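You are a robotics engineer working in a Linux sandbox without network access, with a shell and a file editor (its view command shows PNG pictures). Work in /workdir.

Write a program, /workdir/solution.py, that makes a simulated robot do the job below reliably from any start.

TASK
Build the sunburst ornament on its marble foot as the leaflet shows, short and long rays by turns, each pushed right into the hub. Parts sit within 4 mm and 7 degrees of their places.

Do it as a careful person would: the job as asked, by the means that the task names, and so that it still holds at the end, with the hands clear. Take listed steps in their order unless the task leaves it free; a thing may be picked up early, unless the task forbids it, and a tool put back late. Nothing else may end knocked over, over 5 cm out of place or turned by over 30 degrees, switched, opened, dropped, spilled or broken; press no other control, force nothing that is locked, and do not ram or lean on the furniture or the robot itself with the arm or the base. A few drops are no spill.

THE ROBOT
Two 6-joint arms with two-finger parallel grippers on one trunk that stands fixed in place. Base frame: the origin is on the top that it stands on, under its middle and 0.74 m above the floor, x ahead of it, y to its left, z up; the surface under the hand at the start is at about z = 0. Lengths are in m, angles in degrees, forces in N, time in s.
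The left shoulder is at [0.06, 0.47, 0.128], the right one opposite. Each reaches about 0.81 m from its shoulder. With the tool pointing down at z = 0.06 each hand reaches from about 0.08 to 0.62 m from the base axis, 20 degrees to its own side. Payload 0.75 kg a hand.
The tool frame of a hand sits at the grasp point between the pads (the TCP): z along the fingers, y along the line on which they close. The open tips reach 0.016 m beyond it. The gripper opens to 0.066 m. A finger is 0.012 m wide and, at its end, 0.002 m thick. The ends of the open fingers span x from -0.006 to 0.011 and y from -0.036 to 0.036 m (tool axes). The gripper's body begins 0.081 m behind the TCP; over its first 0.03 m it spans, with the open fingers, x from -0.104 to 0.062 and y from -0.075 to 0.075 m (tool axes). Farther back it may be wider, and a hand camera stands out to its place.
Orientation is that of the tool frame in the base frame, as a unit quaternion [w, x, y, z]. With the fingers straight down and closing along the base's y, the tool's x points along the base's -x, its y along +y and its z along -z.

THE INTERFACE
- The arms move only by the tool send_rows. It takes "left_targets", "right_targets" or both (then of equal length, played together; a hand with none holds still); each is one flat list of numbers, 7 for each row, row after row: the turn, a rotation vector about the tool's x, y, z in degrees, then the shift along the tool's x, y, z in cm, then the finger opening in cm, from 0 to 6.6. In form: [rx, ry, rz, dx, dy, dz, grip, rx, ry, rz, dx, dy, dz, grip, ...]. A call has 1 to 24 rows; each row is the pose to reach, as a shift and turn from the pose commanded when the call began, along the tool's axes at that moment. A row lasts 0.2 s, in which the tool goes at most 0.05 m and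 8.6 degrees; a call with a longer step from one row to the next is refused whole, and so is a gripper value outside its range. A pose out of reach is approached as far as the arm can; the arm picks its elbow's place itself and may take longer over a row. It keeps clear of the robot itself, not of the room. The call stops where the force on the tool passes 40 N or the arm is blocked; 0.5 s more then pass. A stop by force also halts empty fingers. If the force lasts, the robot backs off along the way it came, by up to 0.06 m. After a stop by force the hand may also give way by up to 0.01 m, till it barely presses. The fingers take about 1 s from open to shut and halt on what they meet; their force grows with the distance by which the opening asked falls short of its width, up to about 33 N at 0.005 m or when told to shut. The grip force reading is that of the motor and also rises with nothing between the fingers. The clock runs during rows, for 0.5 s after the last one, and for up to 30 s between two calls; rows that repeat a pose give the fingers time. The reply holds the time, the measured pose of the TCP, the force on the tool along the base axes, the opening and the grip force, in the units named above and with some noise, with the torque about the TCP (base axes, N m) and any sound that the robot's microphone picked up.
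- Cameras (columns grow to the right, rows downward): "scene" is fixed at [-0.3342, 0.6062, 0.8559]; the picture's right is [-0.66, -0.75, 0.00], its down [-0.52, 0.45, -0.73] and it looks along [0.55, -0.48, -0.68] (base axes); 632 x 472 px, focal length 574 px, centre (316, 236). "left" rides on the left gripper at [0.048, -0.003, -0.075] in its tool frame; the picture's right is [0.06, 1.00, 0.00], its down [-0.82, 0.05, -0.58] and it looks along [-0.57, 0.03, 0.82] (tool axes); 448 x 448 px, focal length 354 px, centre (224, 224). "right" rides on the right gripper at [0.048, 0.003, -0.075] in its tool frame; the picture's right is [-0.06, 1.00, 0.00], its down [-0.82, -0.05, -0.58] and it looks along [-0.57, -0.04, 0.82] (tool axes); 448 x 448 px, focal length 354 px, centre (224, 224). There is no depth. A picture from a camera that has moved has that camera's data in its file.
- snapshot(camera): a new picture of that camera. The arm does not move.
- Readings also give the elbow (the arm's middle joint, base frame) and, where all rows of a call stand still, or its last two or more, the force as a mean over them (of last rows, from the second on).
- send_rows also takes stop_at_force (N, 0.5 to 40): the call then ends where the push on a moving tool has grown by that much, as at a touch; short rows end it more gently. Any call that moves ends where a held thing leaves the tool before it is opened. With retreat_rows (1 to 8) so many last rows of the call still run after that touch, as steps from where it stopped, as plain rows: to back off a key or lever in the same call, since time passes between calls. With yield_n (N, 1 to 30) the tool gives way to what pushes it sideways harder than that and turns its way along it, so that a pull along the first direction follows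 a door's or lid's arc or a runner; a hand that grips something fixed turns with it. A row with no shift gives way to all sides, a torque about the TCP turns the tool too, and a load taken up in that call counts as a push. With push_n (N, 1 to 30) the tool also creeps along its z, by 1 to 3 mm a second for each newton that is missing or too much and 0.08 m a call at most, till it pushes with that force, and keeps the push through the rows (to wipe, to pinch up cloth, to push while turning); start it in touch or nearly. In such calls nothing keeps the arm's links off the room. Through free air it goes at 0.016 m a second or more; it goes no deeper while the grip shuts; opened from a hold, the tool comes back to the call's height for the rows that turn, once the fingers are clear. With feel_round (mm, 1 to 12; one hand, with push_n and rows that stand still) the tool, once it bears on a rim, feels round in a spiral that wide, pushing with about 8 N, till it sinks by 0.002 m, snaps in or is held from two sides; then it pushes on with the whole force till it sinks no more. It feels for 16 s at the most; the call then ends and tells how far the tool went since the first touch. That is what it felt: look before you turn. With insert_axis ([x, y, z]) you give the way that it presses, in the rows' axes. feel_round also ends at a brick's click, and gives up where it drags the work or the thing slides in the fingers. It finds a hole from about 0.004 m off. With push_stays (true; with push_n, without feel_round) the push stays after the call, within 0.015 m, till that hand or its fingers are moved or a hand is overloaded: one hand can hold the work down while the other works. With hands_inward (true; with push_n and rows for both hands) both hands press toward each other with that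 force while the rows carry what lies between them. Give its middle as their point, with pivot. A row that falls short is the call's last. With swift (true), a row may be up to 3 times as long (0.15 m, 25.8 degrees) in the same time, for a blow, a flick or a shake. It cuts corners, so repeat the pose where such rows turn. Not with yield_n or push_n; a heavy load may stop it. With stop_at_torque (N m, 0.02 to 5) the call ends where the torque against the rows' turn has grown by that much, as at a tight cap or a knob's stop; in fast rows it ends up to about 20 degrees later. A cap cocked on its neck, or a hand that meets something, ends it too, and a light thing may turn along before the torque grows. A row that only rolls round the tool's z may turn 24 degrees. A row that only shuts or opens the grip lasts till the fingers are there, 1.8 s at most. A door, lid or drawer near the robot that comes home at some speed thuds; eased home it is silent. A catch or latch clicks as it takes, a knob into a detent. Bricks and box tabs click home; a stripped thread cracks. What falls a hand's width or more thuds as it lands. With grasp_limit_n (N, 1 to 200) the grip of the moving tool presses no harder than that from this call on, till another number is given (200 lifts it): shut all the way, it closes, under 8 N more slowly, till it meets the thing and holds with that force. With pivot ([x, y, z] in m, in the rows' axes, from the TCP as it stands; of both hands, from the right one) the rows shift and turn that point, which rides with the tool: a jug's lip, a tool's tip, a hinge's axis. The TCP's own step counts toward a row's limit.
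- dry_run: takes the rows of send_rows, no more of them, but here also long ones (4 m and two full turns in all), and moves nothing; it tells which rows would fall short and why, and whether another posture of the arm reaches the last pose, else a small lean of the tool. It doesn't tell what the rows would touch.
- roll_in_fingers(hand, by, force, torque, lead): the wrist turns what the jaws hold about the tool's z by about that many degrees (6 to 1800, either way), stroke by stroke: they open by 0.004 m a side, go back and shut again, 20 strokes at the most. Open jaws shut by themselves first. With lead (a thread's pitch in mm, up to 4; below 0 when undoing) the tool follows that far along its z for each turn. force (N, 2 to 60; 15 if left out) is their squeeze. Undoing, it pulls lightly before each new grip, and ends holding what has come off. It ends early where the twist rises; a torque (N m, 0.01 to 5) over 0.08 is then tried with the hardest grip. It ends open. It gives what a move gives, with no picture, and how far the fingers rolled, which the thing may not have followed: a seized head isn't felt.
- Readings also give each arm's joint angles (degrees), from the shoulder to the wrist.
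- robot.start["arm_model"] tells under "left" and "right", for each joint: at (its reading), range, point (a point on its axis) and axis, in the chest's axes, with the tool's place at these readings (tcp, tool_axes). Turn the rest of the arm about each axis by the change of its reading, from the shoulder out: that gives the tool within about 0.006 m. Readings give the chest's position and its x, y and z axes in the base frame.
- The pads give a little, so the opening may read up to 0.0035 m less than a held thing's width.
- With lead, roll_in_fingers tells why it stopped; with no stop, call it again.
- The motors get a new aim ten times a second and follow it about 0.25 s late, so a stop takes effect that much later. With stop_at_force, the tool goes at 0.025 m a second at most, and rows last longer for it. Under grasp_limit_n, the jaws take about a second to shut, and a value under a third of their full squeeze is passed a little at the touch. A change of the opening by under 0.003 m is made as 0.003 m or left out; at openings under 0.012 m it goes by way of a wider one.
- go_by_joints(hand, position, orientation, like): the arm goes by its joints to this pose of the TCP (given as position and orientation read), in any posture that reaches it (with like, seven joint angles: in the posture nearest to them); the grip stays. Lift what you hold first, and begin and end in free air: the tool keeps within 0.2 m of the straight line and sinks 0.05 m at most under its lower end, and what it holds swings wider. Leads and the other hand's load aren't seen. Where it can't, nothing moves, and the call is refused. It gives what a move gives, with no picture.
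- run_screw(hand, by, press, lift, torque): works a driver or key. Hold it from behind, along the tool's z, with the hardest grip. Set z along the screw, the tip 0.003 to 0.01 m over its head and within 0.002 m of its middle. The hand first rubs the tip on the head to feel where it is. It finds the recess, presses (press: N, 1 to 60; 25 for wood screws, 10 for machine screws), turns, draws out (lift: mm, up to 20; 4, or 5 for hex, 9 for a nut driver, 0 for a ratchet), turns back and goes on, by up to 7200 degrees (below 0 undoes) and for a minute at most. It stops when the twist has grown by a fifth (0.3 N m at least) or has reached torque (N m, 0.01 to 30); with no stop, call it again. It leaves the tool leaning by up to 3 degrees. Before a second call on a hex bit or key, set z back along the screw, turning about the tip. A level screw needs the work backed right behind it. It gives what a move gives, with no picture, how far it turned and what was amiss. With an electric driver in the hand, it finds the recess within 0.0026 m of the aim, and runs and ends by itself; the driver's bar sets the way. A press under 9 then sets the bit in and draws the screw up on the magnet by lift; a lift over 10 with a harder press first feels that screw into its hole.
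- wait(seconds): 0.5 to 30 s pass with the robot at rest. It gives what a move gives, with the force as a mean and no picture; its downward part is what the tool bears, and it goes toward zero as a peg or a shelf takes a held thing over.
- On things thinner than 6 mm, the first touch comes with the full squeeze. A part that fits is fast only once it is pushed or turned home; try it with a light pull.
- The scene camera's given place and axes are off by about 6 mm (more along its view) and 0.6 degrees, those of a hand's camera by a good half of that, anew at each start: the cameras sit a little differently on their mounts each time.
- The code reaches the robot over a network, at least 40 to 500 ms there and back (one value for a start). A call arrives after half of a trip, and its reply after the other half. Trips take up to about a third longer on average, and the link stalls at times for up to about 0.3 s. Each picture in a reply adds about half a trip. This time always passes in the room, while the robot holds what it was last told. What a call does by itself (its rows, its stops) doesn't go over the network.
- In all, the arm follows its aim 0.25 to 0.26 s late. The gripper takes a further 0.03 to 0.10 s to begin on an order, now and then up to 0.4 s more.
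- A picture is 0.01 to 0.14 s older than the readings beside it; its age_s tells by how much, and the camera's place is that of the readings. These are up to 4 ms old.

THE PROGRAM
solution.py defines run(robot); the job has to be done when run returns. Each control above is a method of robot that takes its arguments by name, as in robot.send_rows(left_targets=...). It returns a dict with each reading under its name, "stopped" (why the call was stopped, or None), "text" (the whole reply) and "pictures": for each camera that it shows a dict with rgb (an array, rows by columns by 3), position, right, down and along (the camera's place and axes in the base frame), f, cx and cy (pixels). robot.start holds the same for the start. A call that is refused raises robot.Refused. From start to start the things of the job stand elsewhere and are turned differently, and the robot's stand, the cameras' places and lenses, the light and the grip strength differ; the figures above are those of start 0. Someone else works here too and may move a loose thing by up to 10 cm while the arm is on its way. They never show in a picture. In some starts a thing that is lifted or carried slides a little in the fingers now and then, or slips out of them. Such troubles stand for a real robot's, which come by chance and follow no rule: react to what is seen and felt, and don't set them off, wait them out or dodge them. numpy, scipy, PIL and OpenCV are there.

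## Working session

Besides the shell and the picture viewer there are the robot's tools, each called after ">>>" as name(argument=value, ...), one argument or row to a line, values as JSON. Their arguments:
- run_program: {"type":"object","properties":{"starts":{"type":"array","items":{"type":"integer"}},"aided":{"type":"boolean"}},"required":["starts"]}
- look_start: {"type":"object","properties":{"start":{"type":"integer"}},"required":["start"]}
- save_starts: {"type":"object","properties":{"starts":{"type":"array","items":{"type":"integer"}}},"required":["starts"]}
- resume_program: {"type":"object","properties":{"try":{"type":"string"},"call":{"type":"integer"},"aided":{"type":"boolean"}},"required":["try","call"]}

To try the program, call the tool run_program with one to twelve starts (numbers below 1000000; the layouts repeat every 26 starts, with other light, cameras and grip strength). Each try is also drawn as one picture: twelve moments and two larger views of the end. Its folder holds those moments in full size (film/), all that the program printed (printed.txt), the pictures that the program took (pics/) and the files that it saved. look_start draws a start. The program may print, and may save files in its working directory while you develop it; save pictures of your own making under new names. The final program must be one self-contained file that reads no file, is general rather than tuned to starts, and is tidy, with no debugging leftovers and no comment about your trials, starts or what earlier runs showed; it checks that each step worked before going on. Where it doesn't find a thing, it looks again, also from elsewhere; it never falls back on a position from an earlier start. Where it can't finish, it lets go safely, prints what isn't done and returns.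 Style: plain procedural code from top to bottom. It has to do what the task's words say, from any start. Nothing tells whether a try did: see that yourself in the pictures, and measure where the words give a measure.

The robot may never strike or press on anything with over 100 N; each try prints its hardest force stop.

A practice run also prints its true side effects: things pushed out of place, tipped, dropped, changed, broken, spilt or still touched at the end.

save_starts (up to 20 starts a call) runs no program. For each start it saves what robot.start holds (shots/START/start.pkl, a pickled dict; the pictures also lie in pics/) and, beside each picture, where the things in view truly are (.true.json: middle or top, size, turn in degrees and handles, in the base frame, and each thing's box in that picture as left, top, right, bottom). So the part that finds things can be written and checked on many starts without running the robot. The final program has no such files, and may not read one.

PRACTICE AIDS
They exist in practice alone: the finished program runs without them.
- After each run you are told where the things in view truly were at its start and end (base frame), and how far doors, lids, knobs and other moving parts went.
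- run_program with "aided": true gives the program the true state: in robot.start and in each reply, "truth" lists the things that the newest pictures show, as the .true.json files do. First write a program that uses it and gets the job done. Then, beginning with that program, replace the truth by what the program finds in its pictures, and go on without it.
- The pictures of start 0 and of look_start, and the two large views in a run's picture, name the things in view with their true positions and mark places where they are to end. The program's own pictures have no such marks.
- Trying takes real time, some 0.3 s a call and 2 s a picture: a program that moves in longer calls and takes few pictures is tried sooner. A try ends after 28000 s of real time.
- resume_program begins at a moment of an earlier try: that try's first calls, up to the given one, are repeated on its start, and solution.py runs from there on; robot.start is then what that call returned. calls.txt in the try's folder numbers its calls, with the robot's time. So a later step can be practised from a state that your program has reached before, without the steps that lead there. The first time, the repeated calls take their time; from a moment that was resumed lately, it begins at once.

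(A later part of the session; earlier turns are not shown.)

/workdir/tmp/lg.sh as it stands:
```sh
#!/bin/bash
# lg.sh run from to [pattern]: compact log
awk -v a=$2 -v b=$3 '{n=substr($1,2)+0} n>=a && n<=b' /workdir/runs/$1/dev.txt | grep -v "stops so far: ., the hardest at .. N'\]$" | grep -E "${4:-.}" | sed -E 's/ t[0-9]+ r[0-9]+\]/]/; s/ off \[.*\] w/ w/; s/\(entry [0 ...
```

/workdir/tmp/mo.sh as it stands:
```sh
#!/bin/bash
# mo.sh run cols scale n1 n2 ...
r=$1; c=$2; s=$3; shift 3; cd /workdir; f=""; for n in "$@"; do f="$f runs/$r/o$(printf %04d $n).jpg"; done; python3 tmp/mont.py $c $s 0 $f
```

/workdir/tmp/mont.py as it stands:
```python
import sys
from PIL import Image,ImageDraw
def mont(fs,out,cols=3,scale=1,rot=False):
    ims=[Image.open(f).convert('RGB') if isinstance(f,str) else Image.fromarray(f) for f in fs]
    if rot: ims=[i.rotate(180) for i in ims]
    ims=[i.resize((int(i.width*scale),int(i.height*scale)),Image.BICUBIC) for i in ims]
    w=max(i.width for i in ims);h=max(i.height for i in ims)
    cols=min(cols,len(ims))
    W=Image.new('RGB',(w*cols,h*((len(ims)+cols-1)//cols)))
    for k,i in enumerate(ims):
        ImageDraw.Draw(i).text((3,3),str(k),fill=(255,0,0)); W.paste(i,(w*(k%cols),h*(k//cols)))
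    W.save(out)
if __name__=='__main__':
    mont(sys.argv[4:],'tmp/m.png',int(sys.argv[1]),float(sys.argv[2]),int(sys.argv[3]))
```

>>> run_program(
  starts=[3,7,25,14,22,4,11,8,19,20,13,18],
)

```text
start 3: the program ran to its end; ended at 2224 s after 741 calls; force stops 5, the hardest at 54 N; side effects: none; picture: runs/024_start3/film.png
truly, at the start (base frame, m): large bead middle [0.181, 0.095, 0.016], turned -105.0 degrees; small bead middle [0.055, 0.144, 0.011], turned 156.0 degrees; round hub middle [0.173, 0.21, 0.064], turned -106.0 degrees; short ray middle [0.135, -0.179, 0.049], turned -110.0 degrees; long ray middle [0.174, -0.219, 0.066], turned -110.0 degrees; short ray middle [0.12, -0.221, 0.049], turned -110.0 degrees; long ray middle [0.159, -0.258, 0.066], turned -110.0 degrees; short ray middle [0.105, -0.262, 0.049], turned -110.0 degrees; long ray middle [0.148, -0.302, 0.066], turned -110.0 degrees; short ray middle [0.09, -0.304, 0.049], turned -110.0 degrees; leaflet middle [0.397, 0.284, 0.133], turned -81.0 degrees; ray holder middle [0.137, -0.25, 0.014], turned -110.0 degrees
truly, at the end (base frame, m): large bead middle [0.14, -0.051, 0.048], turned -77.0 degrees; small bead middle [0.14, -0.051, 0.075], turned -152.0 degrees; round hub middle [0.14, -0.051, 0.126], turned -91.0 degrees; short ray middle [0.129, -0.177, 0.049], turned -109.0 degrees; long ray middle [0.168, -0.217, 0.066], turned -93.0 degrees; short ray middle [0.116, -0.219, 0.049], turned -109.0 degrees; long ray middle [0.154, -0.259, 0.066], turned -93.0 degrees; short ray middle [0.104, -0.263, 0.049], turned -109.0 degrees; long ray middle [0.14, -0.301, 0.066], turned -95.0 degrees; short ray middle [0.091, -0.305, 0.049], turned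 -109.0 degrees; leaflet middle [0.397, 0.284, 0.133], turned -81.0 degrees; ray holder middle [0.134, -0.248, 0.014], turned -108.0 degrees; hub holder middle [0.172, 0.21, 0.019], turned -106.0 degrees
ight arm finds no way there
the right arm finds no way there
the right arm finds no way there
the right arm finds no way there
the right arm finds no way there
the long ray is not where it was
the long ray is not where it was
no long ray is in reach
the right arm finds no way there
no long ray is in reach
no long ray is in reach
no long ray is in reach
no long ray is in reach
no long ray is in reach
no long ray is in reach
no long ray is in reach
no long ray is in reach
no long ray is in reach
no long ray is in reach
no long ray is in reach
the right arm stopped: stopped in row 20 (right hand): the force on the tool passed its limit at 54 N (the readings are from after the stop); the commanded pose is now the measured one
the right arm stopped: stopped in row 2 (right hand): the force on the tool passed its limit at 47 N (the readings are from after the stop); the commanded pose is now the measured one
the right arm stopped: stopped in row 2 (right hand): the force on the tool passed its limit at 44 N (the readings are from after the stop); the commanded pose is now the measured one
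the right arm stopped: stopped in row 2 (right hand): the force on the tool passed its limit at 40 N (the readings are from after the stop); the commanded pose is now the measured one
the right arm stopped: stopped in row 2 (right hand): the force on the tool passed its limit at 40 N (the readings are from after the stop); the commanded pose is now the measured one
the short ray is not where it was
the short ray is not where it was
the short ray is not where it was
the short ray is not where it was
the short ray is not where it was
the right arm finds no way there
the right arm finds no way there
the right arm finds no way there
the right arm finds no way there
the right arm finds no way there
the right arm finds no way there
the right arm finds no way there
the right arm finds no way there
the right arm finds no way there
the right arm finds no way there
no long ray is in reach
no long ray is in reach
no long ray is in reach
no long ray is in reach
no long ray is in reach
no long ray is in reach
no long ray is in reach
no long ray is in reach
no long ray is in reach
no long ray is in reach
no long ray is in reach
no long ray is in reach
no long ray is in reach
no long ray is in reach
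no long ray is in reach
Not fitted: short ray in socket 1, short ray in socket -1, short ray in socket 3, short ray in socket -3, long ray in socket 2, long ray in socket -2, long ray in socket 0

start 7: the program ran to its end; ended at 1172 s after 609 calls; force stops 0; side effects: none; picture: runs/024_start7/film.png
truly, at the start (base frame, m): small bead middle [0.147, 0.276, 0.011], turned -40.0 degrees; round hub middle [0.163, 0.071, 0.064], turned -80.0 degrees; long ray middle [0.216, -0.252, 0.066], turned -62.0 degrees; short ray middle [0.18, -0.293, 0.049], turned -62.0 degrees; long ray middle [0.234, -0.29, 0.066], turned -62.0 degrees; short ray middle [0.201, -0.332, 0.049], turned -62.0 degrees; long ray middle [0.259, -0.327, 0.066], turned -62.0 degrees; short ray middle [0.221, -0.371, 0.049], turned -62.0 degrees; leaflet middle [0.444, 0.234, 0.133], turned -80.0 degrees; ray holder middle [0.213, -0.301, 0.014], turned -62.0 degrees
truly, at the end (base frame, m): large bead middle [0.141, -0.1, 0.048], turned 20.0 degrees; small bead middle [0.14, -0.1, 0.075], turned 60.0 degrees; round hub middle [0.14, -0.1, 0.126], turned -90.0 degrees; short ray middle [0.139, -0.042, 0.141], turned -166.0 degrees; long ray middle [0.141, -0.096, 0.203], turned -35.0 degrees; short ray middle [0.139, -0.158, 0.143], turned 44.0 degrees; long ray middle [0.139, -0.039, 0.174], turned -115.0 degrees; short ray middle [0.14, -0.073, 0.179], turned -28.0 degrees; long ray middle [0.142, -0.158, 0.176], turned -68.0 degrees; short ray middle [0.141, -0.125, 0.18], turned -45.0 degrees; ray holder middle [0.213, -0.301, 0.014], turned -62.0 degrees; leaflet middle [0.444, 0.234, 0.133], turned -80.0 degrees
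the long ray can't be approached
the long ray can't be approached
the long ray can't be approached
the long ray can't be approached
the long ray can't be approached
The ornament is built.

start 25: the program ran to its end; ended at 400 s after 134 calls; force stops 0; side effects: none; picture: runs/024_start25/film.png
truly, at the start (base frame, m): large bead middle [0.266, -0.088, 0.016], turned -8.0 degrees; small bead middle [-0.031, 0.162, 0.011], turned 53.0 degrees; round hub middle [0.066, 0.237, 0.064], turned -113.0 degrees; short ray middle [0.021, -0.133, 0.049], turned -87.0 degrees; long ray middle [0.073, -0.155, 0.066], turned -87.0 degrees; short ray middle [0.023, -0.177, 0.049], turned -87.0 degrees; long ray middle [0.074, -0.196, 0.066], turned -87.0 degrees; short ray middle [0.025, -0.221, 0.049], turned -87.0 degrees; long ray middle [0.08, -0.241, 0.066], turned -87.0 degrees; short ray middle [0.027, -0.265, 0.049], turned -87.0 degrees; leaflet middle [0.391, 0.247, 0.133], turned -84.0 degrees; ray holder middle [0.05, -0.198, 0.014], turned -87.0 degrees
truly, at the end (base frame, m): large bead middle [0.141, 0.0, 0.049], turned 28.0 degrees; small bead middle [-0.038, 0.109, 0.011], turned 46.0 degrees; round hub middle [0.072, 0.239, 0.064], turned -114.0 degrees; short ray middle [0.021, -0.133, 0.049], turned -87.0 degrees; long ray middle [0.073, -0.155, 0.066], turned -87.0 degrees; short ray middle [0.023, -0.177, 0.049], turned -87.0 degrees; long ray middle [0.074, -0.196, 0.066], turned -87.0 degrees; short ray middle [0.025, -0.221, 0.049], turned -87.0 degrees; long ray middle [0.08, -0.241, 0.066], turned -87.0 degrees; short ray middle [0.027, -0.265, 0.049], turned -87.0 degrees; leaflet middle [0.391, 0.247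, 0.133], turned -84.0 degrees; hub holder middle [0.072, 0.239, 0.019], turned -114.0 degrees; ray holder middle [0.05, -0.198, 0.014], turned -87.0 degrees
the left arm finds no way there
no small bead is in reach
no small bead is in reach
no small bead is in reach
no small bead is in reach
no small bead is in reach
no small bead is in reach
no small bead is in reach
no small bead is in reach
no small bead is in reach
Not fitted: small bead, hub, short ray in socket 1, short ray in socket -1, short ray in socket 3, short ray in socket -3, long ray in socket 2, long ray in socket -2, long ray in socket 0

start 14: the program ran to its end; ended at 1116 s after 520 calls; force stops 0; side effects: none; picture: runs/024_start14/film.png
truly, at the start (base frame, m): large bead middle [0.328, -0.038, 0.016], turned 102.0 degrees; small bead middle [-0.002, 0.296, 0.011], turned 50.0 degrees; round hub middle [0.108, 0.272, 0.064], turned -116.0 degrees; short ray middle [0.063, -0.2, 0.049], turned -74.0 degrees; long ray middle [0.118, -0.21, 0.066], turned -74.0 degrees; short ray middle [0.075, -0.243, 0.049], turned -74.0 degrees; long ray middle [0.129, -0.25, 0.066], turned -74.0 degrees; short ray middle [0.087, -0.285, 0.049], turned -74.0 degrees; long ray middle [0.145, -0.292, 0.066], turned -74.0 degrees; short ray middle [0.099, -0.327, 0.049], turned -74.0 degrees; marble foot middle [0.14, 0.0, 0.053], turned -90.0 degrees; ray holder middle [0.106, -0.257, 0.014], turned -74.0 degrees; hub holder middle [0.108, 0.272, 0.019], turned -116.0 degrees; leaflet middle [0.434, 0.364, 0.133], turned -76.0 degrees
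truly, at the end (base frame, m): large bead middle [0.139, 0.001, 0.048], turned 132.0 degrees; small bead middle [0.139, 0.0, 0.075], turned 123.0 degrees; round hub middle [0.14, 0.001, 0.126], turned -90.0 degrees; short ray middle [0.14, 0.027, 0.179], turned -158.0 degrees; long ray middle [0.141, 0.061, 0.174], turned -149.0 degrees; short ray middle [0.139, 0.059, 0.141], turned 169.0 degrees; long ray middle [0.141, 0.004, 0.203], turned -36.0 degrees; short ray middle [0.139, -0.057, 0.143], turned 1.0 degrees; long ray middle [0.14, -0.058, 0.176], turned -128.0 degrees; short ray middle [0.139, -0.024, 0.18], turned -138.0 degrees; leaflet middle [0.434, 0.364, 0.133], turned -76.0 degrees; hub holder middle [0.112, 0.274, 0.019], turned -117.0 degrees; ray holder middle [0.125, -0.238, 0.014], turned -141.0 degrees
the ray holder is not where it was
the ray holder is not where it was
The ornament is built.

start 22: the program ran to its end; ended at 281 s after 118 calls; force stops 0; side effects: none; picture: runs/024_start22/film.png
truly, at the start (base frame, m): large bead middle [-0.004, 0.27, 0.016], turned 171.0 degrees; small bead middle [-0.034, 0.083, 0.011], turned 124.0 degrees; round hub middle [0.184, 0.187, 0.064], turned -64.0 degrees; short ray middle [0.029, -0.163, 0.049], turned -110.0 degrees; long ray middle [0.068, -0.202, 0.066], turned -110.0 degrees; short ray middle [0.014, -0.204, 0.049], turned -110.0 degrees; long ray middle [0.053, -0.241, 0.066], turned -110.0 degrees; short ray middle [-0.001, -0.245, 0.049], turned -110.0 degrees; long ray middle [0.042, -0.285, 0.066], turned -110.0 degrees; short ray middle [-0.016, -0.287, 0.049], turned -110.0 degrees; leaflet middle [0.433, 0.208, 0.133], turned -86.0 degrees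; ray holder middle [0.031, -0.233, 0.014], turned -110.0 degrees; hub holder middle [0.184, 0.187, 0.019], turned -64.0 degrees
truly, at the end (base frame, m): large bead middle [0.14, -0.001, 0.049], turned -131.0 degrees; small bead middle [-0.034, 0.083, 0.011], turned 124.0 degrees; round hub middle [0.211, 0.202, 0.064], turned -64.0 degrees; short ray middle [0.029, -0.163, 0.049], turned -110.0 degrees; long ray middle [0.068, -0.202, 0.066], turned -110.0 degrees; short ray middle [0.014, -0.204, 0.049], turned -110.0 degrees; long ray middle [0.053, -0.241, 0.066], turned -110.0 degrees; short ray middle [-0.001, -0.245, 0.049], turned -110.0 degrees; long ray middle [0.042, -0.285, 0.066], turned -110.0 degrees; short ray middle [-0.016, -0.287, 0.049], turned -110.0 degrees; leaflet middle [0.433, 0.208, 0.133], turned -86.0 degrees; hub holder middle [0.211, 0.201, 0.019], turned -64.0 degrees; ray holder middle [0.031, -0.233, 0.014], turned -110.0 degrees
the left arm finds no way there
the left arm finds no way there
the left arm finds no way there
the left arm finds no way there
the left arm finds no way there
the left arm finds no way there
the left arm finds no way there
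the left arm finds no way there
the left arm finds no way there
the left arm finds no way there
Not fitted: small bead, hub, short ray in socket 1, short ray in socket -1, short ray in socket 3, short ray in socket -3, long ray in socket 2, long ray in socket -2, long ray in socket 0

start 4: the program ran to its end; ended at 1264 s after 587 calls; force stops 0; side effects: none; picture: runs/024_start4/film.png
truly, at the start (base frame, m): large bead middle [0.26, 0.218, 0.016], turned -26.0 degrees; small bead middle [0.283, 0.114, 0.011], turned -96.0 degrees; round hub middle [0.036, 0.284, 0.064], turned -79.0 degrees; short ray middle [0.18, -0.103, 0.049], turned -107.0 degrees; long ray middle [0.221, -0.141, 0.066], turned -107.0 degrees; short ray middle [0.167, -0.145, 0.049], turned -107.0 degrees; long ray middle [0.208, -0.181, 0.066], turned -107.0 degrees; short ray middle [0.154, -0.187, 0.049], turned -107.0 degrees; long ray middle [0.198, -0.225, 0.066], turned -107.0 degrees; short ray middle [0.141, -0.229, 0.049], turned -107.0 degrees; ray holder middle [0.185, -0.174, 0.014], turned -107.0 degrees; marble foot middle [0.14, 0.05, 0.053], turned -90.0 degrees; leaflet middle [0.435, 0.409, 0.133], turned -84.0 degrees; hub holder middle [0.036, 0.284, 0.019], turned -79.0 degrees
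truly, at the end (base frame, m): large bead middle [0.14, 0.05, 0.049], turned 46.0 degrees; small bead middle [0.14, 0.05, 0.075], turned -140.0 degrees; round hub middle [0.109, 0.261, 0.064], turned -29.0 degrees; short ray middle [0.18, -0.103, 0.049], turned -107.0 degrees; long ray middle [0.221, -0.141, 0.066], turned -107.0 degrees; short ray middle [0.167, -0.145, 0.049], turned -107.0 degrees; long ray middle [0.208, -0.181, 0.066], turned -107.0 degrees; short ray middle [0.154, -0.187, 0.049], turned -107.0 degrees; long ray middle [0.198, -0.225, 0.066], turned -107.0 degrees; short ray middle [0.141, -0.229, 0.049], turned -107.0 degrees; leaflet middle [0.435, 0.409, 0.133], turned -84.0 degrees; hub holder middle [0.091, 0.291, 0.019], turned -55.0 degrees; ray holder middle [0.185, -0.174, 0.014], turned -107.0 degrees
the left arm stopped: stopped in row 9 (left hand): the held thing left the tool; the commanded pose is now the measured one
no hub is to be found
no hub is to be found
no hub is to be found
no hub is to be found
no hub is to be found
no hub is to be found
no hub is to be found
no hub is to be found
no hub is to be found
Not fitted: hub, short ray in socket 1, short ray in socket -1, short ray in socket 3, short ray in socket -3, long ray in socket 2, long ray in socket -2, long ray in socket 0

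start 11: the program ran to its end; ended at 1013 s after 424 calls; force stops 0; side effects: none; picture: runs/024_start11/film.png
truly, at the start (base frame, m): large bead middle [0.161, 0.355, 0.016], turned -155.0 degrees; small bead middle [0.318, 0.024, 0.011], turned 172.0 degrees; round hub middle [0.075, 0.171, 0.064], turned -76.0 degrees; short ray middle [0.102, -0.196, 0.049], turned -52.0 degrees; long ray middle [0.156, -0.184, 0.066], turned -52.0 degrees; short ray middle [0.129, -0.231, 0.049], turned -52.0 degrees; long ray middle [0.182, -0.217, 0.066], turned -52.0 degrees; short ray middle [0.156, -0.265, 0.049], turned -52.0 degrees; long ray middle [0.213, -0.25, 0.066], turned -52.0 degrees; short ray middle [0.183, -0.3, 0.049], turned -52.0 degrees; ray holder middle [0.163, -0.232, 0.014], turned -52.0 degrees; marble foot middle [0.14, 0.0, 0.053], turned -90.0 degrees; hub holder middle [0.075, 0.171, 0.019], turned -76.0 degrees; leaflet middle [0.415, 0.349, 0.133], turned -67.0 degrees
truly, at the end (base frame, m): large bead middle [0.141, 0.0, 0.048], turned -95.0 degrees; small bead middle [0.14, 0.001, 0.075], turned -134.0 degrees; round hub middle [0.14, -0.001, 0.126], turned -90.0 degrees; short ray middle [0.139, 0.057, 0.144], turned -8.0 degrees; long ray middle [0.141, 0.058, 0.176], turned -67.0 degrees; short ray middle [0.14, -0.058, 0.142], turned 85.0 degrees; long ray middle [0.14, -0.003, 0.203], turned -19.0 degrees; short ray middle [0.14, 0.025, 0.18], turned -42.0 degrees; long ray middle [0.14, -0.061, 0.174], turned -67.0 degrees; short ray middle [0.141, -0.028, 0.179], turned -41.0 degrees; leaflet middle [0.415, 0.349, 0.133], turned -67.0 degrees; ray holder middle [0.163, -0.232, 0.014], turned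 -52.0 degrees
The ornament is built.

start 8: the program ran to its end; ended at 1334 s after 625 calls; force stops 2, the hardest at 40 N; side effects: none; picture: runs/024_start8/film.png
truly, at the start (base frame, m): large bead middle [0.011, 0.296, 0.016], turned -28.0 degrees; small bead middle [0.029, 0.169, 0.011], turned 43.0 degrees; round hub middle [0.185, 0.269, 0.064], turned -75.0 degrees; short ray middle [0.042, -0.136, 0.049], turned -125.0 degrees; long ray middle [0.07, -0.185, 0.066], turned -125.0 degrees; short ray middle [0.017, -0.173, 0.049], turned -125.0 degrees; long ray middle [0.045, -0.219, 0.066], turned -125.0 degrees; short ray middle [-0.008, -0.209, 0.049], turned -125.0 degrees; long ray middle [0.023, -0.258, 0.066], turned -125.0 degrees; short ray middle [-0.033, -0.245, 0.049], turned -125.0 degrees; leaflet middle [0.411, 0.2, 0.133], turned -89.0 degrees; marble foot middle [0.14, 0.0, 0.053], turned -90.0 degrees; hub holder middle [0.185, 0.269, 0.019], turned -75.0 degrees; ray holder middle [0.025, -0.206, 0.014], turned -125.0 degrees
truly, at the end (base frame, m): large bead middle [0.14, -0.001, 0.048], turned 33.0 degrees; small bead middle [0.14, 0.001, 0.075], turned 86.0 degrees; round hub middle [0.14, 0.0, 0.126], turned -90.0 degrees; short ray middle [0.141, -0.025, 0.18], turned -179.0 degrees; long ray middle [0.138, -0.058, 0.176], turned -87.0 degrees; short ray middle [0.14, 0.027, 0.179], turned -144.0 degrees; long ray middle [0.052, -0.22, 0.066], turned -143.0 degrees; short ray middle [0.14, 0.058, 0.141], turned 41.0 degrees; long ray middle [0.139, 0.06, 0.175], turned 161.0 degrees; short ray middle [0.139, -0.057, 0.143], turned -16.0 degrees; leaflet middle [0.411, 0.2, 0.133], turned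 -89.0 degrees; hub holder middle [0.18, 0.23, 0.019], turned -76.0 degrees
the right arm stopped: stopped in row 3 (right hand): the force on the tool passed its limit at 40 N (the readings are from after the stop); the commanded pose is now the measured one
the right arm stopped: stopped in row 6 (right hand): the force on the tool passed its limit at 40 N (the readings are from after the stop); the commanded pose is now the measured one
the left arm doesn't reach that far
the right arm finds no way there
the ray holder is not where it was
no long ray is to be found
the long ray is not where it was
the long ray is not where it was
no long ray is to be found
no long ray is in reach
no long ray is in reach
no long ray is in reach
no long ray is in reach
no long ray is in reach
Not fitted: long ray in socket 0

start 19: the program ran to its end; ended at 950 s after 453 calls; force stops 0; side effects: none; picture: runs/024_start19/film.png
truly, at the start (base frame, m): large bead middle [0.022, 0.291, 0.016], turned 86.0 degrees; small bead middle [0.167, 0.308, 0.011], turned -123.0 degrees; round hub middle [0.14, 0.153, 0.064], turned -50.0 degrees; short ray middle [-0.016, -0.114, 0.049], turned -95.0 degrees; long ray middle [0.032, -0.142, 0.066], turned -95.0 degrees; short ray middle [-0.02, -0.157, 0.049], turned -95.0 degrees; long ray middle [0.028, -0.183, 0.066], turned -95.0 degrees; short ray middle [-0.023, -0.201, 0.049], turned -95.0 degrees; long ray middle [0.029, -0.228, 0.066], turned -95.0 degrees; short ray middle [-0.027, -0.245, 0.049], turned -95.0 degrees; marble foot middle [0.14, 0.0, 0.053], turned -90.0 degrees; leaflet middle [0.379, 0.211, 0.133], turned -80.0 degrees; hub holder middle [0.14, 0.153, 0.019], turned -50.0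 degrees; ray holder middle [0.004, -0.182, 0.014], turned -95.0 degrees
truly, at the end (base frame, m): large bead middle [0.141, 0.0, 0.048], turned 132.0 degrees; small bead middle [0.141, 0.0, 0.075], turned -18.0 degrees; round hub middle [0.14, 0.0, 0.126], turned -90.0 degrees; short ray middle [0.14, 0.025, 0.18], turned -147.0 degrees; long ray middle [0.142, 0.059, 0.176], turned -148.0 degrees; short ray middle [0.14, 0.057, 0.143], turned 166.0 degrees; long ray middle [0.14, -0.002, 0.203], turned 138.0 degrees; short ray middle [0.141, -0.058, 0.141], turned 42.0 degrees; long ray middle [0.142, -0.06, 0.174], turned 66.0 degrees; short ray middle [0.14, -0.027, 0.179], turned -138.0 degrees; leaflet middle [0.379, 0.211, 0.133], turned -80.0 degrees; ray holder middle [0.255, -0.174, 0.014], turned -102.0 degrees; hub holder middle [0.14, 0.153, 0.019], turned -50.0 degrees
The ornament is built.

start 20: the program ran to its end; ended at 961 s after 427 calls; force stops 0; side effects: none; picture: runs/024_start20/film.png
truly, at the start (base frame, m): large bead middle [0.196, 0.128, 0.016], turned 177.0 degrees; small bead middle [0.259, 0.072, 0.011], turned 31.0 degrees; round hub middle [0.186, 0.23, 0.064], turned -94.0 degrees; short ray middle [0.088, -0.118, 0.049], turned -107.0 degrees; long ray middle [0.129, -0.156, 0.066], turned -107.0 degrees; short ray middle [0.075, -0.16, 0.049], turned -107.0 degrees; long ray middle [0.116, -0.196, 0.066], turned -107.0 degrees; short ray middle [0.062, -0.202, 0.049], turned -107.0 degrees; long ray middle [0.107, -0.24, 0.066], turned -107.0 degrees; short ray middle [0.049, -0.244, 0.049], turned -107.0 degrees; marble foot middle [0.14, 0.0, 0.053], turned -90.0 degrees; leaflet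 middle [0.452, 0.235, 0.133], turned -74.0 degrees; hub holder middle [0.186, 0.23, 0.019], turned -94.0 degrees; ray holder middle [0.093, -0.189, 0.014], turned -107.0 degrees
truly, at the end (base frame, m): large bead middle [0.14, 0.0, 0.048], turned -154.0 degrees; small bead middle [0.14, 0.001, 0.075], turned 68.0 degrees; round hub middle [0.14, 0.0, 0.126], turned -90.0 degrees; short ray middle [0.141, 0.027, 0.179], turned -151.0 degrees; long ray middle [0.141, 0.06, 0.175], turned -130.0 degrees; short ray middle [0.14, 0.058, 0.141], turned 176.0 degrees; long ray middle [0.142, 0.002, 0.203], turned -82.0 degrees; short ray middle [0.139, -0.057, 0.143], turned 44.0 degrees; long ray middle [0.141, -0.059, 0.176], turned -138.0 degrees; short ray middle [0.14, -0.025, 0.18], turned -107.0 degrees; leaflet middle [0.452, 0.235, 0.133], turned -74.0 degrees; hub holder middle [0.184, 0.23, 0.019], turned -94.0 degrees; ray holder middle [0.101, -0.198, 0.014], turned -81.0 degrees
the left arm finds no way there
The ornament is built.

start 13: the program ran to its end; ended at 1734 s after 565 calls; force stops 0; side effects: none; picture: runs/024_start13/film.png
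truly, at the start (base frame, m): large bead middle [-0.004, 0.216, 0.016], turned -104.0 degrees; small bead middle [0.227, -0.022, 0.011], turned 91.0 degrees; round hub middle [0.184, 0.25, 0.064], turned -78.0 degrees; short ray middle [0.061, -0.16, 0.049], turned -61.0 degrees; long ray middle [0.117, -0.157, 0.066], turned -61.0 degrees; short ray middle [0.082, -0.199, 0.049], turned -61.0 degrees; long ray middle [0.136, -0.194, 0.066], turned -61.0 degrees; short ray middle [0.103, -0.237, 0.049], turned -61.0 degrees; long ray middle [0.161, -0.231, 0.066], turned -61.0 degrees; short ray middle [0.125, -0.276, 0.049], turned -61.0 degrees; leaflet middle [0.442, 0.244, 0.133], turned -73.0 degrees; marble foot middle [0.14, 0.0, 0.053], turned -90.0 degrees; hub holder middle [0.184, 0.25, 0.019], turned -78.0 degrees; ray holder middle [0.115, -0.206, 0.014], turned -61.0 degrees
truly, at the end (base frame, m): large bead middle [0.14, -0.001, 0.048], turned -78.0 degrees; small bead middle [0.141, 0.0, 0.075], turned 94.0 degrees; round hub middle [0.14, 0.0, 0.126], turned -89.0 degrees; short ray middle [0.077, -0.17, 0.049], turned -48.0 degrees; long ray middle [0.134, -0.152, 0.066], turned -56.0 degrees; short ray middle [0.105, -0.2, 0.048], turned -50.0 degrees; long ray middle [0.158, -0.18, 0.066], turned -46.0 degrees; short ray middle [0.134, -0.233, 0.048], turned -50.0 degrees; long ray middle [0.186, -0.213, 0.066], turned -33.0 degrees; short ray middle [0.166, -0.267, 0.049], turned -48.0 degrees; leaflet middle [0.442, 0.244, 0.133], turned -73.0 degrees; hub holder middle [0.184, 0.25, 0.019], turned -78.0 degrees; ray holder middle [0.139, -0.202, 0.014], turned -48.0 degrees
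the short ray is not where it was
the short ray is not where it was
the short ray is not where it was
the short ray is not where it was
the short ray is not where it was
the short ray is not where it was
the short ray is not where it was
the short ray is not where it was
the short ray is not where it was
the short ray is not where it was
the short ray is not where it was
the short ray is not where it was
the short ray is not where it was
the short ray is not where it was
no short ray is in reach
no short ray is in reach
no short ray is in reach
no short ray is in reach
no short ray is in reach
no short ray is in reach
the long ray is not where it was
the long ray is not where it was
the right arm finds no way there
no long ray is in reach
no long ray is in reach
no long ray is in reach
no long ray is in reach
no long ray is in reach
no long ray is in reach
no long ray is in reach
no long ray is in reach
no long ray is in reach
no long ray is in reach
no long ray is in reach
no long ray is in reach
the short ray is not where it was
the short ray is not where it was
the short ray is not where it was
the short ray is not where it was
no short ray is in reach
no short ray is in reach
no short ray is in reach
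no short ray is in reach
no short ray is in reach
no short ray is in reach
no short ray is in reach
no short ray is in reach
no short ray is in reach
no short ray is in reach
no short ray is in reach
no short ray is in reach
no short ray is in reach
no short ray is in reach
no short ray is in reach
no short ray is in reach
the long ray is not where it was
no long ray is in reach
no long ray is in reach
no long ray is in reach
no long ray is in reach
no long ray is in reach
no long ray is in reach
no long ray is in reach
no long ray is in reach
no long ray is in reach
no long ray is in reach
no long ray is in reach
no long ray is in reach
no long ray is in reach
no long ray is in reach
Not fitted: short ray in socket 1, short ray in socket -1, short ray in socket 3, short ray in socket -3, long ray in socket 2, long ray in socket -2, long ray in socket 0

start 18: the program ran to its end; ended at 1196 s after 531 calls; force stops 0; side effects: none; picture: runs/024_start18/film.png
truly, at the start (base frame, m): large bead middle [0.269, 0.129, 0.016], turned -116.0 degrees; small bead middle [0.079, 0.262, 0.011], turned -45.0 degrees; round hub middle [0.204, 0.341, 0.064], turned -102.0 degrees; short ray middle [0.115, -0.039, 0.049], turned -74.0 degrees; long ray middle [0.17, -0.047, 0.066], turned -73.0 degrees; short ray middle [0.127, -0.081, 0.049], turned -74.0 degrees; long ray middle [0.181, -0.088, 0.066], turned -74.0 degrees; short ray middle [0.139, -0.123, 0.049], turned -74.0 degrees; long ray middle [0.198, -0.13, 0.066], turned -74.0 degrees; short ray middle [0.152, -0.165, 0.049], turned -74.0 degrees; leaflet middle [0.447, 0.462, 0.133], turned -82.0 degrees; ray holder middle [0.158, -0.095, 0.014], turned -74.0 degrees; hub holder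 middle [0.204, 0.341, 0.019], turned -102.0 degrees; marble foot middle [0.14, 0.1, 0.053], turned -90.0 degrees
truly, at the end (base frame, m): large bead middle [0.14, 0.102, 0.048], turned 178.0 degrees; small bead middle [0.14, 0.1, 0.075], turned -25.0 degrees; round hub middle [0.14, 0.101, 0.126], turned -90.0 degrees; short ray middle [0.141, 0.158, 0.143], turned 44.0 degrees; long ray middle [0.142, 0.16, 0.176], turned -47.0 degrees; short ray middle [0.139, 0.043, 0.142], turned 12.0 degrees; long ray middle [0.142, 0.098, 0.203], turned -102.0 degrees; short ray middle [0.139, 0.126, 0.18], turned -73.0 degrees; long ray middle [0.142, 0.041, 0.174], turned 10.0 degrees; short ray middle [0.14, 0.074, 0.179], turned -53.0 degrees; leaflet middle [0.447, 0.462, 0.133], turned -82.0 degrees; hub holder middle [0.204, 0.341, 0.019], turned -102.0 degrees
The ornament is built.
```

```bash
cd /workdir; cp -r src src_024; for s in 3 13; do echo == $s; W=170 tmp/lg.sh 024_start$s 0 9999 "TROUBLE|DRAG|dragged|PUTDOWN|ROOM|PASS|INSPECT|AGAIN|SEARCH|CONFIRM|REPLY|PICK|FITTED" | head -24; done
```

```text
== 3
[31] PICK large bead left
[65] FITTED large bead 0 [ 0.28 -0.41 0.63] True hub [ 0.12 -0.18 62.4 ] rot [-0.12 0.28 -0.44]
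[65] SEARCH small bead
[69] PICK small bead left
[99] FITTED small bead 0 [0.37 0.32 0.56] True hub [-0.03 0. 62.55] rot [-0.11 0.29 -0.32]
[99] PICK hub left
[131] FITTED hub 0 [-0.03 -0.28 1.09] True hub [ 0.41 -0.2 126.09] rot [-0.12 0.63 -0.6 ]
[131] PICK short ray 0 right
[136] CONFIRM short ray 0
[146] TROUBLE Failed('the short ray is not where it was') lost {'short ray 0'}
[146] SEARCH short ray 0
[160] PICK short ray 1 right
[164] CONFIRM short ray 1
[175] TROUBLE Failed('the short ray is not where it was') lost {'short ray 1', 'short ray 0'}
[175] SEARCH short ray 0
[190] SEARCH short ray 1
[196] PICK short ray 2 right
[201] CONFIRM short ray 2
[212] TROUBLE Failed('the short ray is not where it was') lost {'short ray 2'}
[212] SEARCH short ray 2
[221] PICK short ray 3 right
[225] CONFIRM short ray 3
[235] TROUBLE Failed('the short ray is not where it was') lost {'short ray 3'}
[235] SEARCH short ray 3
== 13
[29] PICK large bead left
[76] FITTED large bead 0 [0.43 0.07 0.5 ] True hub [-0.08 0. 62.49] rot [ 0.13 0.24 -0.08]
[76] PICK small bead right
[108] FITTED small bead 0 [-0.27 0.53 0.38] True hub [-0.13 0.05 62.5 ] rot [ 0.08 0.17 -0.05]
[108] PICK hub right
[141] FITTED hub 0 [-0.55 -0.11 0.57] True hub [ -0.26 -0.26 125.57] rot [0.22 0.42 0.7 ]
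[141] PICK short ray 0 right
[145] CONFIRM short ray 0
[156] TROUBLE Failed('the short ray is not where it was') lost {'short ray 0'}
[156] SEARCH short ray 0
[161] PICK short ray 1 right
[166] CONFIRM short ray 1
[176] TROUBLE Failed('the short ray is not where it was') lost {'short ray 1'}
[176] SEARCH short ray 1
[179] PICK short ray 2 right
[184] CONFIRM short ray 2
[195] TROUBLE Failed('the short ray is not where it was') lost {'short ray 2'}
[195] SEARCH short ray 2
[198] PICK short ray 3 right
[203] CONFIRM short ray 3
[213] TROUBLE Failed('the short ray is not where it was') lost {'short ray 3'}
[213] SEARCH short ray 3
[216] PICK short ray 3 right
[220] CONFIRM short ray 3
```

```bash
cd /workdir; W=260 tmp/lg.sh 024_start3 125 160 "pic|go|PICK|CONF|TROU"; grep -m1 -A14 "foot on" runs/024_start3/dev.txt | cut -c1-120 | tail -9; tmp/mo.sh 024_start3 3 0.5 136 139 142 146 149 152 2>&1 | tail -1; ls runs/024_start3/o01[345]*
```

```text
[125] pic 125 right foot:0.73/2 foot:0.74/0 foot:0.74/0 hub:0.38/3 hub:0.50/3 hub:0.46/3 lr2:0.23/4
[127] pic 127 right foot:0.75/0 foot:0.76/0 hub:0.53/4 hub:0.56/2 hub:0.55/2 lr2:0.24/5
[131] pic 130 left hub:0.51/3 hub:0.51/1 hub:0.43/21 hub:0.52/2 hub:0.41/23
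[131] pic 131 right foot:0.76/0 foot:0.77/0 hub:0.42/9 hub:0.41/1 hub:0.50/0 hub:0.42/9 hub:0.50/0 lr2:0.21/0
[131] PICK short ray 0 right
[135] go close_on right [ 41. -21. 136. 15. 81. -142.] cost 2.0 best 2.0 of 634
[136] pic 136 right sr0:0.09/2 sr0:0.07/1 sr0:0.10/2 sr1:0.04/0
[136] CONFIRM short ray 0
[139] go move_to_view right [ 45. -41. 132. -0. 91. -69.] cost 1.6 best 1.6 of 142
[140] pic 140 right foot:0.78/4 sr0:0.08/1 sr0:0.10/2 sr0:0.12/2 sr1:0.13/1 sr2:0.12/4 sr3:0.24/2 lr0:0.04/1 lr1:0.08/5 lr2:0.12/3
[142] go move_to_view right [ 48. -26. 121. 16. 98. 68.] cost 1.8 best 1.8 of 148
[143] pic 143 right sr0:0.07/2 sr0:0.10/3 sr0:0.17/5 sr1:0.03/0 lr0:0.08/1 lr1:0.14/1 lr2:0.11/7
[145] go move_to_view right [ 49. -16. 116. -2. 103. -66.] cost 1.6 best 1.6 of 149
[146] pic 146 right foot:0.71/1 sr0:0.02/0 sr0:0.07/5 sr0:0.07/4 sr1:0.07/0 sr2:0.04/1 sr3:0.12/0 lr0:0.09/3 lr1:0.03/0 lr2:0.08/3
[146] TROUBLE Failed('the short ray is not where it was') lost {'short ray 0'}
[150] go move_to_view right [ 39. -30. 120. 4. 109. -18.] cost 5.1 best 5.1 of 142
[151] pic 151 right foot:0.83/0 sr0:0.14/0 sr0:0.12/1 sr0:0.14/0 <discover short ray 0 0.00> sr1:0.06/2 sr2:0.11/6 sr3:0.47/15 lr0:0.08/1 lr1:0.14/1 lr2:0.14/6
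[153] go move_to_view right [ 61. -18. 113. 5. 105. -15.] cost 7.1 best 7.1 of 150
[154] pic 154 right foot:0.81/3 hub:0.61/0 sr0:0.33/4 sr0:0.36/5 sr0:0.36/4 sr0:0.06/3 sr0:0.07/1 sr0:0.09/3 <discover short ray 0 0.00> sr1:0.10/0 sr2:0.08/2 sr3:0.03/0 lr0:0.09/6 lr1:0.11/2 lr2:0.17/9
[156] go move_to_view right [ 59. -34. 125. 11. 119. 45.] cost 8.3 best 8.3 of 128
[157] pic 157 right sr0:0.11/5 sr0:0.11/2 sr0:0.11/1 <discover short ray 0 0.00> sr1:0.18/2
[159] go move_to_view right [ 66. -7. 103. 19. 89. 79.] cost 6.3 best 6.3 of 143
[160] PICK short ray 1 right
[160] pic 160 right foot:0.84/1 sr0:0.11/6 sr0:0.11/2 sr0:0.26/8 <discover short ray 0 0.58> sr2:0.05/1 sr3:0.04/2 lr2:0.12/2
[31 t62 r102]    hub on hub holder [ 0.16 -0.04 62.23] rot [-0.43  0.26 -0.54]
[31 t62 r102]    short ray 0 on ray holder [-66.  -26.    8.8] rot [0. 0. 0.]
[31 t62 r102]    short ray 1 on ray holder [-22.  -26.    8.8] rot [0. 0. 0.]
[31 t62 r102]    short ray 2 on ray holder [ 22.  -26.    8.8] rot [0. 0. 0.]
[31 t62 r102]    short ray 3 on ray holder [ 66.  -26.    8.8] rot [0. 0. 0.]
[31 t62 r102]    long ray 0 on ray holder [-44.   26.    8.8] rot [0. 0. 0.]
[31 t62 r102]    long ray 1 on ray holder [ 0.  26.   8.8] rot [0. 0. 0.]
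[31 t62 r102]    long ray 2 on ray holder [44.  26.   8.8] rot [0. 0. 0.]
[31 t62 r102]    left [-1.21  0.29 -0.84  3.09 -2.28  1.77] +- [0.34 0.3  0.2  0.07 0.1  0.35] cam [0.96 0.84 5.77] rot 
FileNotFoundError: [Errno 2] No such file or directory: 'runs/024_start3/o0139.jpg'
runs/024_start3/o0130.jpg
runs/024_start3/o0131.jpg
runs/024_start3/o0136.jpg
runs/024_start3/o0140.jpg
runs/024_start3/o0143.jpg
runs/024_start3/o0146.jpg
runs/024_start3/o0151.jpg
runs/024_start3/o0154.jpg
runs/024_start3/o0157.jpg
```

```bash
cd /workdir; grep -m14 -E " on (None|hub holder)" runs/024_start3/dev.txt | cut -c1-120 | head -7;  grep -m14 -E " on (None|hub holder)" runs/024_start13/dev.txt | cut -c1-120 | head -7; grep -E "pic" runs/024_start3/dev.txt | head -7 | cut -c1-330; tmp/mo.sh 024_start3 3 0.5 136 140 143 146 154 160
```

```text
[31 t62 r102]    foot on None [147.01 -48.54  -0.43] rot [  0.12   0.05 -90.38]
[31 t62 r102]    hub holder on None [181.02 210.93  -0.08] rot [   0.02   -0.   -105.9 ]
[31 t62 r102]    ray holder on None [ 142.56 -248.79    0.33] rot [-0.07  0.   69.81]
[31 t62 r102]    leaflet on None [405.79 284.57   0.11] rot [  0.01  -0.   -81.75]
[31 t62 r102]    large bead on None [189.17  97.25  15.42] rot [  0.22   0.01 173.58]
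[31 t62 r102]    small bead on None [ 63.38 146.05  10.77] rot [  0.01   0.05 174.24]
[31 t62 r102]    hub on hub holder [ 0.16 -0.04 62.23] rot [-0.43  0.26 -0.54]
[29 t55 r86]    foot on None [133.7   -1.     0.25] rot [ -0.05   0.05 -89.63]
[29 t55 r86]    hub holder on None [176.1  249.96  -0.04] rot [  0.02   0.02 -78.01]
[29 t55 r86]    ray holder on None [ 110.11 -206.64   -0.07] rot [ -0.01   0.01 119.35]
[29 t55 r86]    leaflet on None [436.66 248.29   0.08] rot [ -0.03  -0.01 -72.24]
[29 t55 r86]    large bead on None [-11.92 214.51  15.9 ] rot [  -0.03    0.14 -175.39]
[29 t55 r86]    small bead on None [220.78 -22.4   10.6 ] rot [  -0.01    0.01 -165.22]
[29 t55 r86]    hub on hub holder [-0.09  0.09 62.5 ] rot [ 0.03  0.26 -0.09]
[8 t11 r16] pic 8 left foot:0.67/3 <discover foot 0.67> hubH:0.81/0 hub:0.45/1 hubH:0.44/2 hub:0.11/2 <discover hub holder 0.63> <discover ray holder 0.00> <discover leaflet 0.00> largebead:0.44/3 <discover large bead 0.44> smallbead:0.39/0 <discover small bead 0.00> hub:0.47/0
[11 t15 r27] pic 11 left foot:0.69/8 hubH:0.71/1 rH:0.81/4 rH:0.81/4 <discover ray holder 0.58> <discover leaflet 0.00> largebead:0.39/2 smallbead:0.37/0 <discover small bead 0.00> hub:0.50/5
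[18 t42 r59] pic 18 left hubH:0.72/4 leaflet:0.93/1 <discover leaflet 0.93> largebead:0.37/1 <discover small bead 0.00> hub:0.33/1
[21 t47 r69] pic 21 left foot:0.77/2 hubH:0.77/1 smallbead:0.49/1 <discover small bead 0.49> hub:0.49/4
[25 t54 r78] pic 25 right foot:0.74/5 rH:0.88/9 sr0:0.14/1 sr1:0.11/1 sr2:0.05/0 sr3:0.09/6 lr0:0.12/9 lr1:0.08/0 lr2:0.11/4
[28 t57 r87] pic 28 right foot:0.73/3 hubH:0.64/4 rH:0.64/2 largebead:0.38/4 smallbead:0.46/0 sr2:0.07/6 sr3:0.09/1 lr1:0.07/0 lr2:0.05/0
[31 t62 r103] pic 31 right foot:0.72/1 hubH:0.58/2 rH:0.73/5 largebead:0.41/3 hub:0.46/1 sr2:0.19/1 sr3:0.14/2 lr1:0.10/2 lr2:0.12/2 foot:0.73/0 hubH:0.60/1 rH:0.74/2 largebead:0.42/2 hub:0.43/3 sr2:0.18/1 sr3:0.17/1 lr1:0.06/1 lr2:0.11/3
```

View /workdir/tmp/m.png

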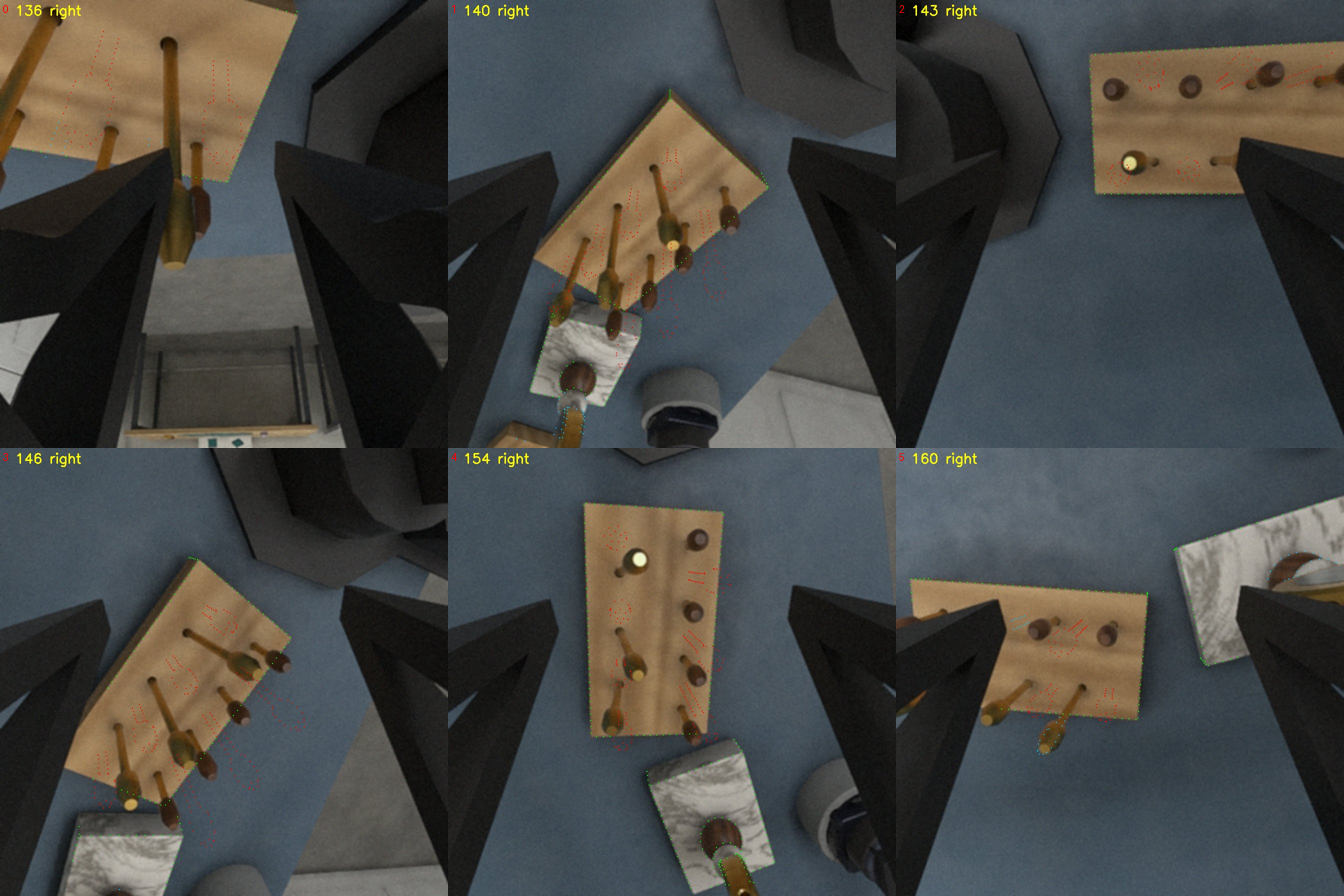

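```bash
cd /workdir; for s in 25 22 4; do echo == $s; W=170 tmp/lg.sh 024_start$s 60 9999 "TROUBLE|DRAG|dragged|PUTDOWN|ROOM|PASS|INSPECT|AGAIN|SEARCH|CONFIRM|REPLY|PICK|FITTED|dry|grip|go " | head -22; done
```

```text
== 25
[62] FITTED large bead 0 [0.01 0.09 0.56] True hub [-0.26 0.12 62.45] rot [-0.05 0.59 -0.06]
[62] ROOM ['small bead'] (array([110.79, -46.09, -0. ]), np.float64(6.908297737243058)) 63s
[62] DRAG hub holder left [110.79 -46.09 -0. ] skew 0 cost 2.0
[63] grip left 34 -> 34.0 mm 0.1 N
[65] go close_on left [-59. -42. 154. -36. 52. 72.] cost 2.2 best 2.2 of 73
[69] grip left 0 -> 17.6 mm 33.1 N
[72] grip left 48 -> 47.6 mm 0.1 N
[73] CONFIRM hub holder
[76] grip left 66 -> 65.6 mm 0.0 N
[76] go move_to_view left [-53. -7. 116. -20. 81. -35.] cost 7.9 best 7.9 of 96
[77] dragged [108.54 -44.8 0.01] turn -0.39400440613310045 hub [-0.72 0.56 62.63] rot [-0.33 0.04 0.01]
[77] CHECKPOINT dragged
[77] PICK small bead left
[78] grip left 44 -> 43.6 mm 0.0 N
[81] go close_on left [-67. 10. 138. -65. 63. 144.] cost 7.3 best 7.3 of 15
[82] TROUBLE Failed('the left arm finds no way there') lost set()
[82] ROOM ['small bead'] None 106s
[82] TROUBLE Failed('no small bead is in reach') lost set()
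[82] ROOM ['small bead'] None 99s
[82] TROUBLE Failed('no small bead is in reach') lost set()
[82] ROOM ['small bead'] None 154s
[82] TROUBLE Failed('no small bead is in reach') lost set()
== 22
[63] grip left 67 -> 65.9 mm 0.0 N
[66] FITTED large bead 0 [ 0.36 -0.06 0.49] True hub [-0.14 -0.01 62.6 ] rot [ 0.38 -0.07 -0.03]
[66] ROOM ['small bead'] (array([26.96, 13.15, -0. ]), np.float64(14.461122252326973)) 54s
[66] DRAG hub holder left [26.96 13.15 -0. ] skew 0 cost 1.6
[67] grip left 34 -> 33.8 mm 0.1 N
[69] go close_on left [-66. -2. 113. -0. 73. -2.] cost 1.9 best 1.9 of 130
[74] grip left 0 -> 17.6 mm 33.1 N
[76] grip left 48 -> 47.5 mm 0.0 N
[77] CONFIRM hub holder
[80] grip left 66 -> 65.5 mm 0.1 N
[80] go move_to_view left [-48. -26. 136. -21. 61. -27.] cost 7.7 best 7.7 of 120
[81] dragged [27.26 13.76 0.02] turn -0.06452404321614882 hub [-0.2 0.3 62.66] rot [0.02 0.03 0.13]
[81] CHECKPOINT dragged
[81] ROOM ['small bead'] None 0s
[81] PICK small bead left
[82] grip left 44 -> 43.6 mm 0.1 N
[83] dry: left hand would fall short: row 23, 24 (row 23: the arm would meet the robot's body; short by 0.016 m and 0.0 degrees; no clear posture reaches the last pose fr
[83] TROUBLE Failed('the left arm finds no way there') lost set()
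[83] ROOM ['small bead'] None 0s
[83] PICK small bead left
[84] dry: left hand would fall short: row 23, 24 (row 23: the arm would meet the robot's body; short by 0.022 m and 0.0 degrees; no clear posture reaches the last pose fr
[84] TROUBLE Failed('the left arm finds no way there') lost set()
== 4
[80] grip right 67 -> 66.1 mm 0.0 N
[83] FITTED large bead 0 [-0.52 0.24 0.27] True hub [-0.48 -0.2 62.43] rot [ 0. -0.06 0.38]
[83] PICK small bead left
[84] grip left 44 -> 43.9 mm 0.0 N
[86] go close_on left [-34. 11. 136. -91. 45. 137.] cost 4.8 best 4.8 of 1223
[90] grip left 0 -> 26.6 mm 23.8 N
[95] go insert left [-58. 9. 111. -61. 65. 111.] cost 1.1 best 1.1 of 18
[97] go move_to_view right [ 61. 14. 99. 56. 62. -19.] cost 6.1 best 6.1 of 27
[111] grip left 57 -> 56.5 mm 0.0 N
[114] FITTED small bead 0 [ 0.06 -0.47 0.42] True hub [-0.63 -0.02 62.64] rot [ 0.06 -0.06 -0.27]
[114] ROOM ['hub'] (array([29.43, 5.8 , 0. ]), np.float64(10.149249780722954)) 8s
[114] DRAG hub holder left [29.43 5.8 0. ] skew 32 cost 10.3
[118] grip left 66 -> 65.5 mm 0.1 N
[118] go close_on left [-71. 17. 112. -21. 108. -19.] cost 10.6 best 10.6 of 2
[122] grip left 0 -> 17.6 mm 23.6 N
[124] grip left 48 -> 47.7 mm 0.2 N
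[125] CONFIRM hub holder
[128] grip left 66 -> 65.7 mm 0.1 N
[128] go move_to_view left [-69. 1. 116. -18. 100. -32.] cost 8.0 best 8.0 of 113
[129] dragged [26.15 7.94 -0.04] turn 21.969386861959656 hub [ 0.11 0.1 62.21] rot [-0.19 0.23 -6.51]
[129] CHECKPOINT dragged
[129] ROOM ['hub'] (array([29.96, 1.63, 0. ]), np.float64(5.090264096700738)) 18s
```

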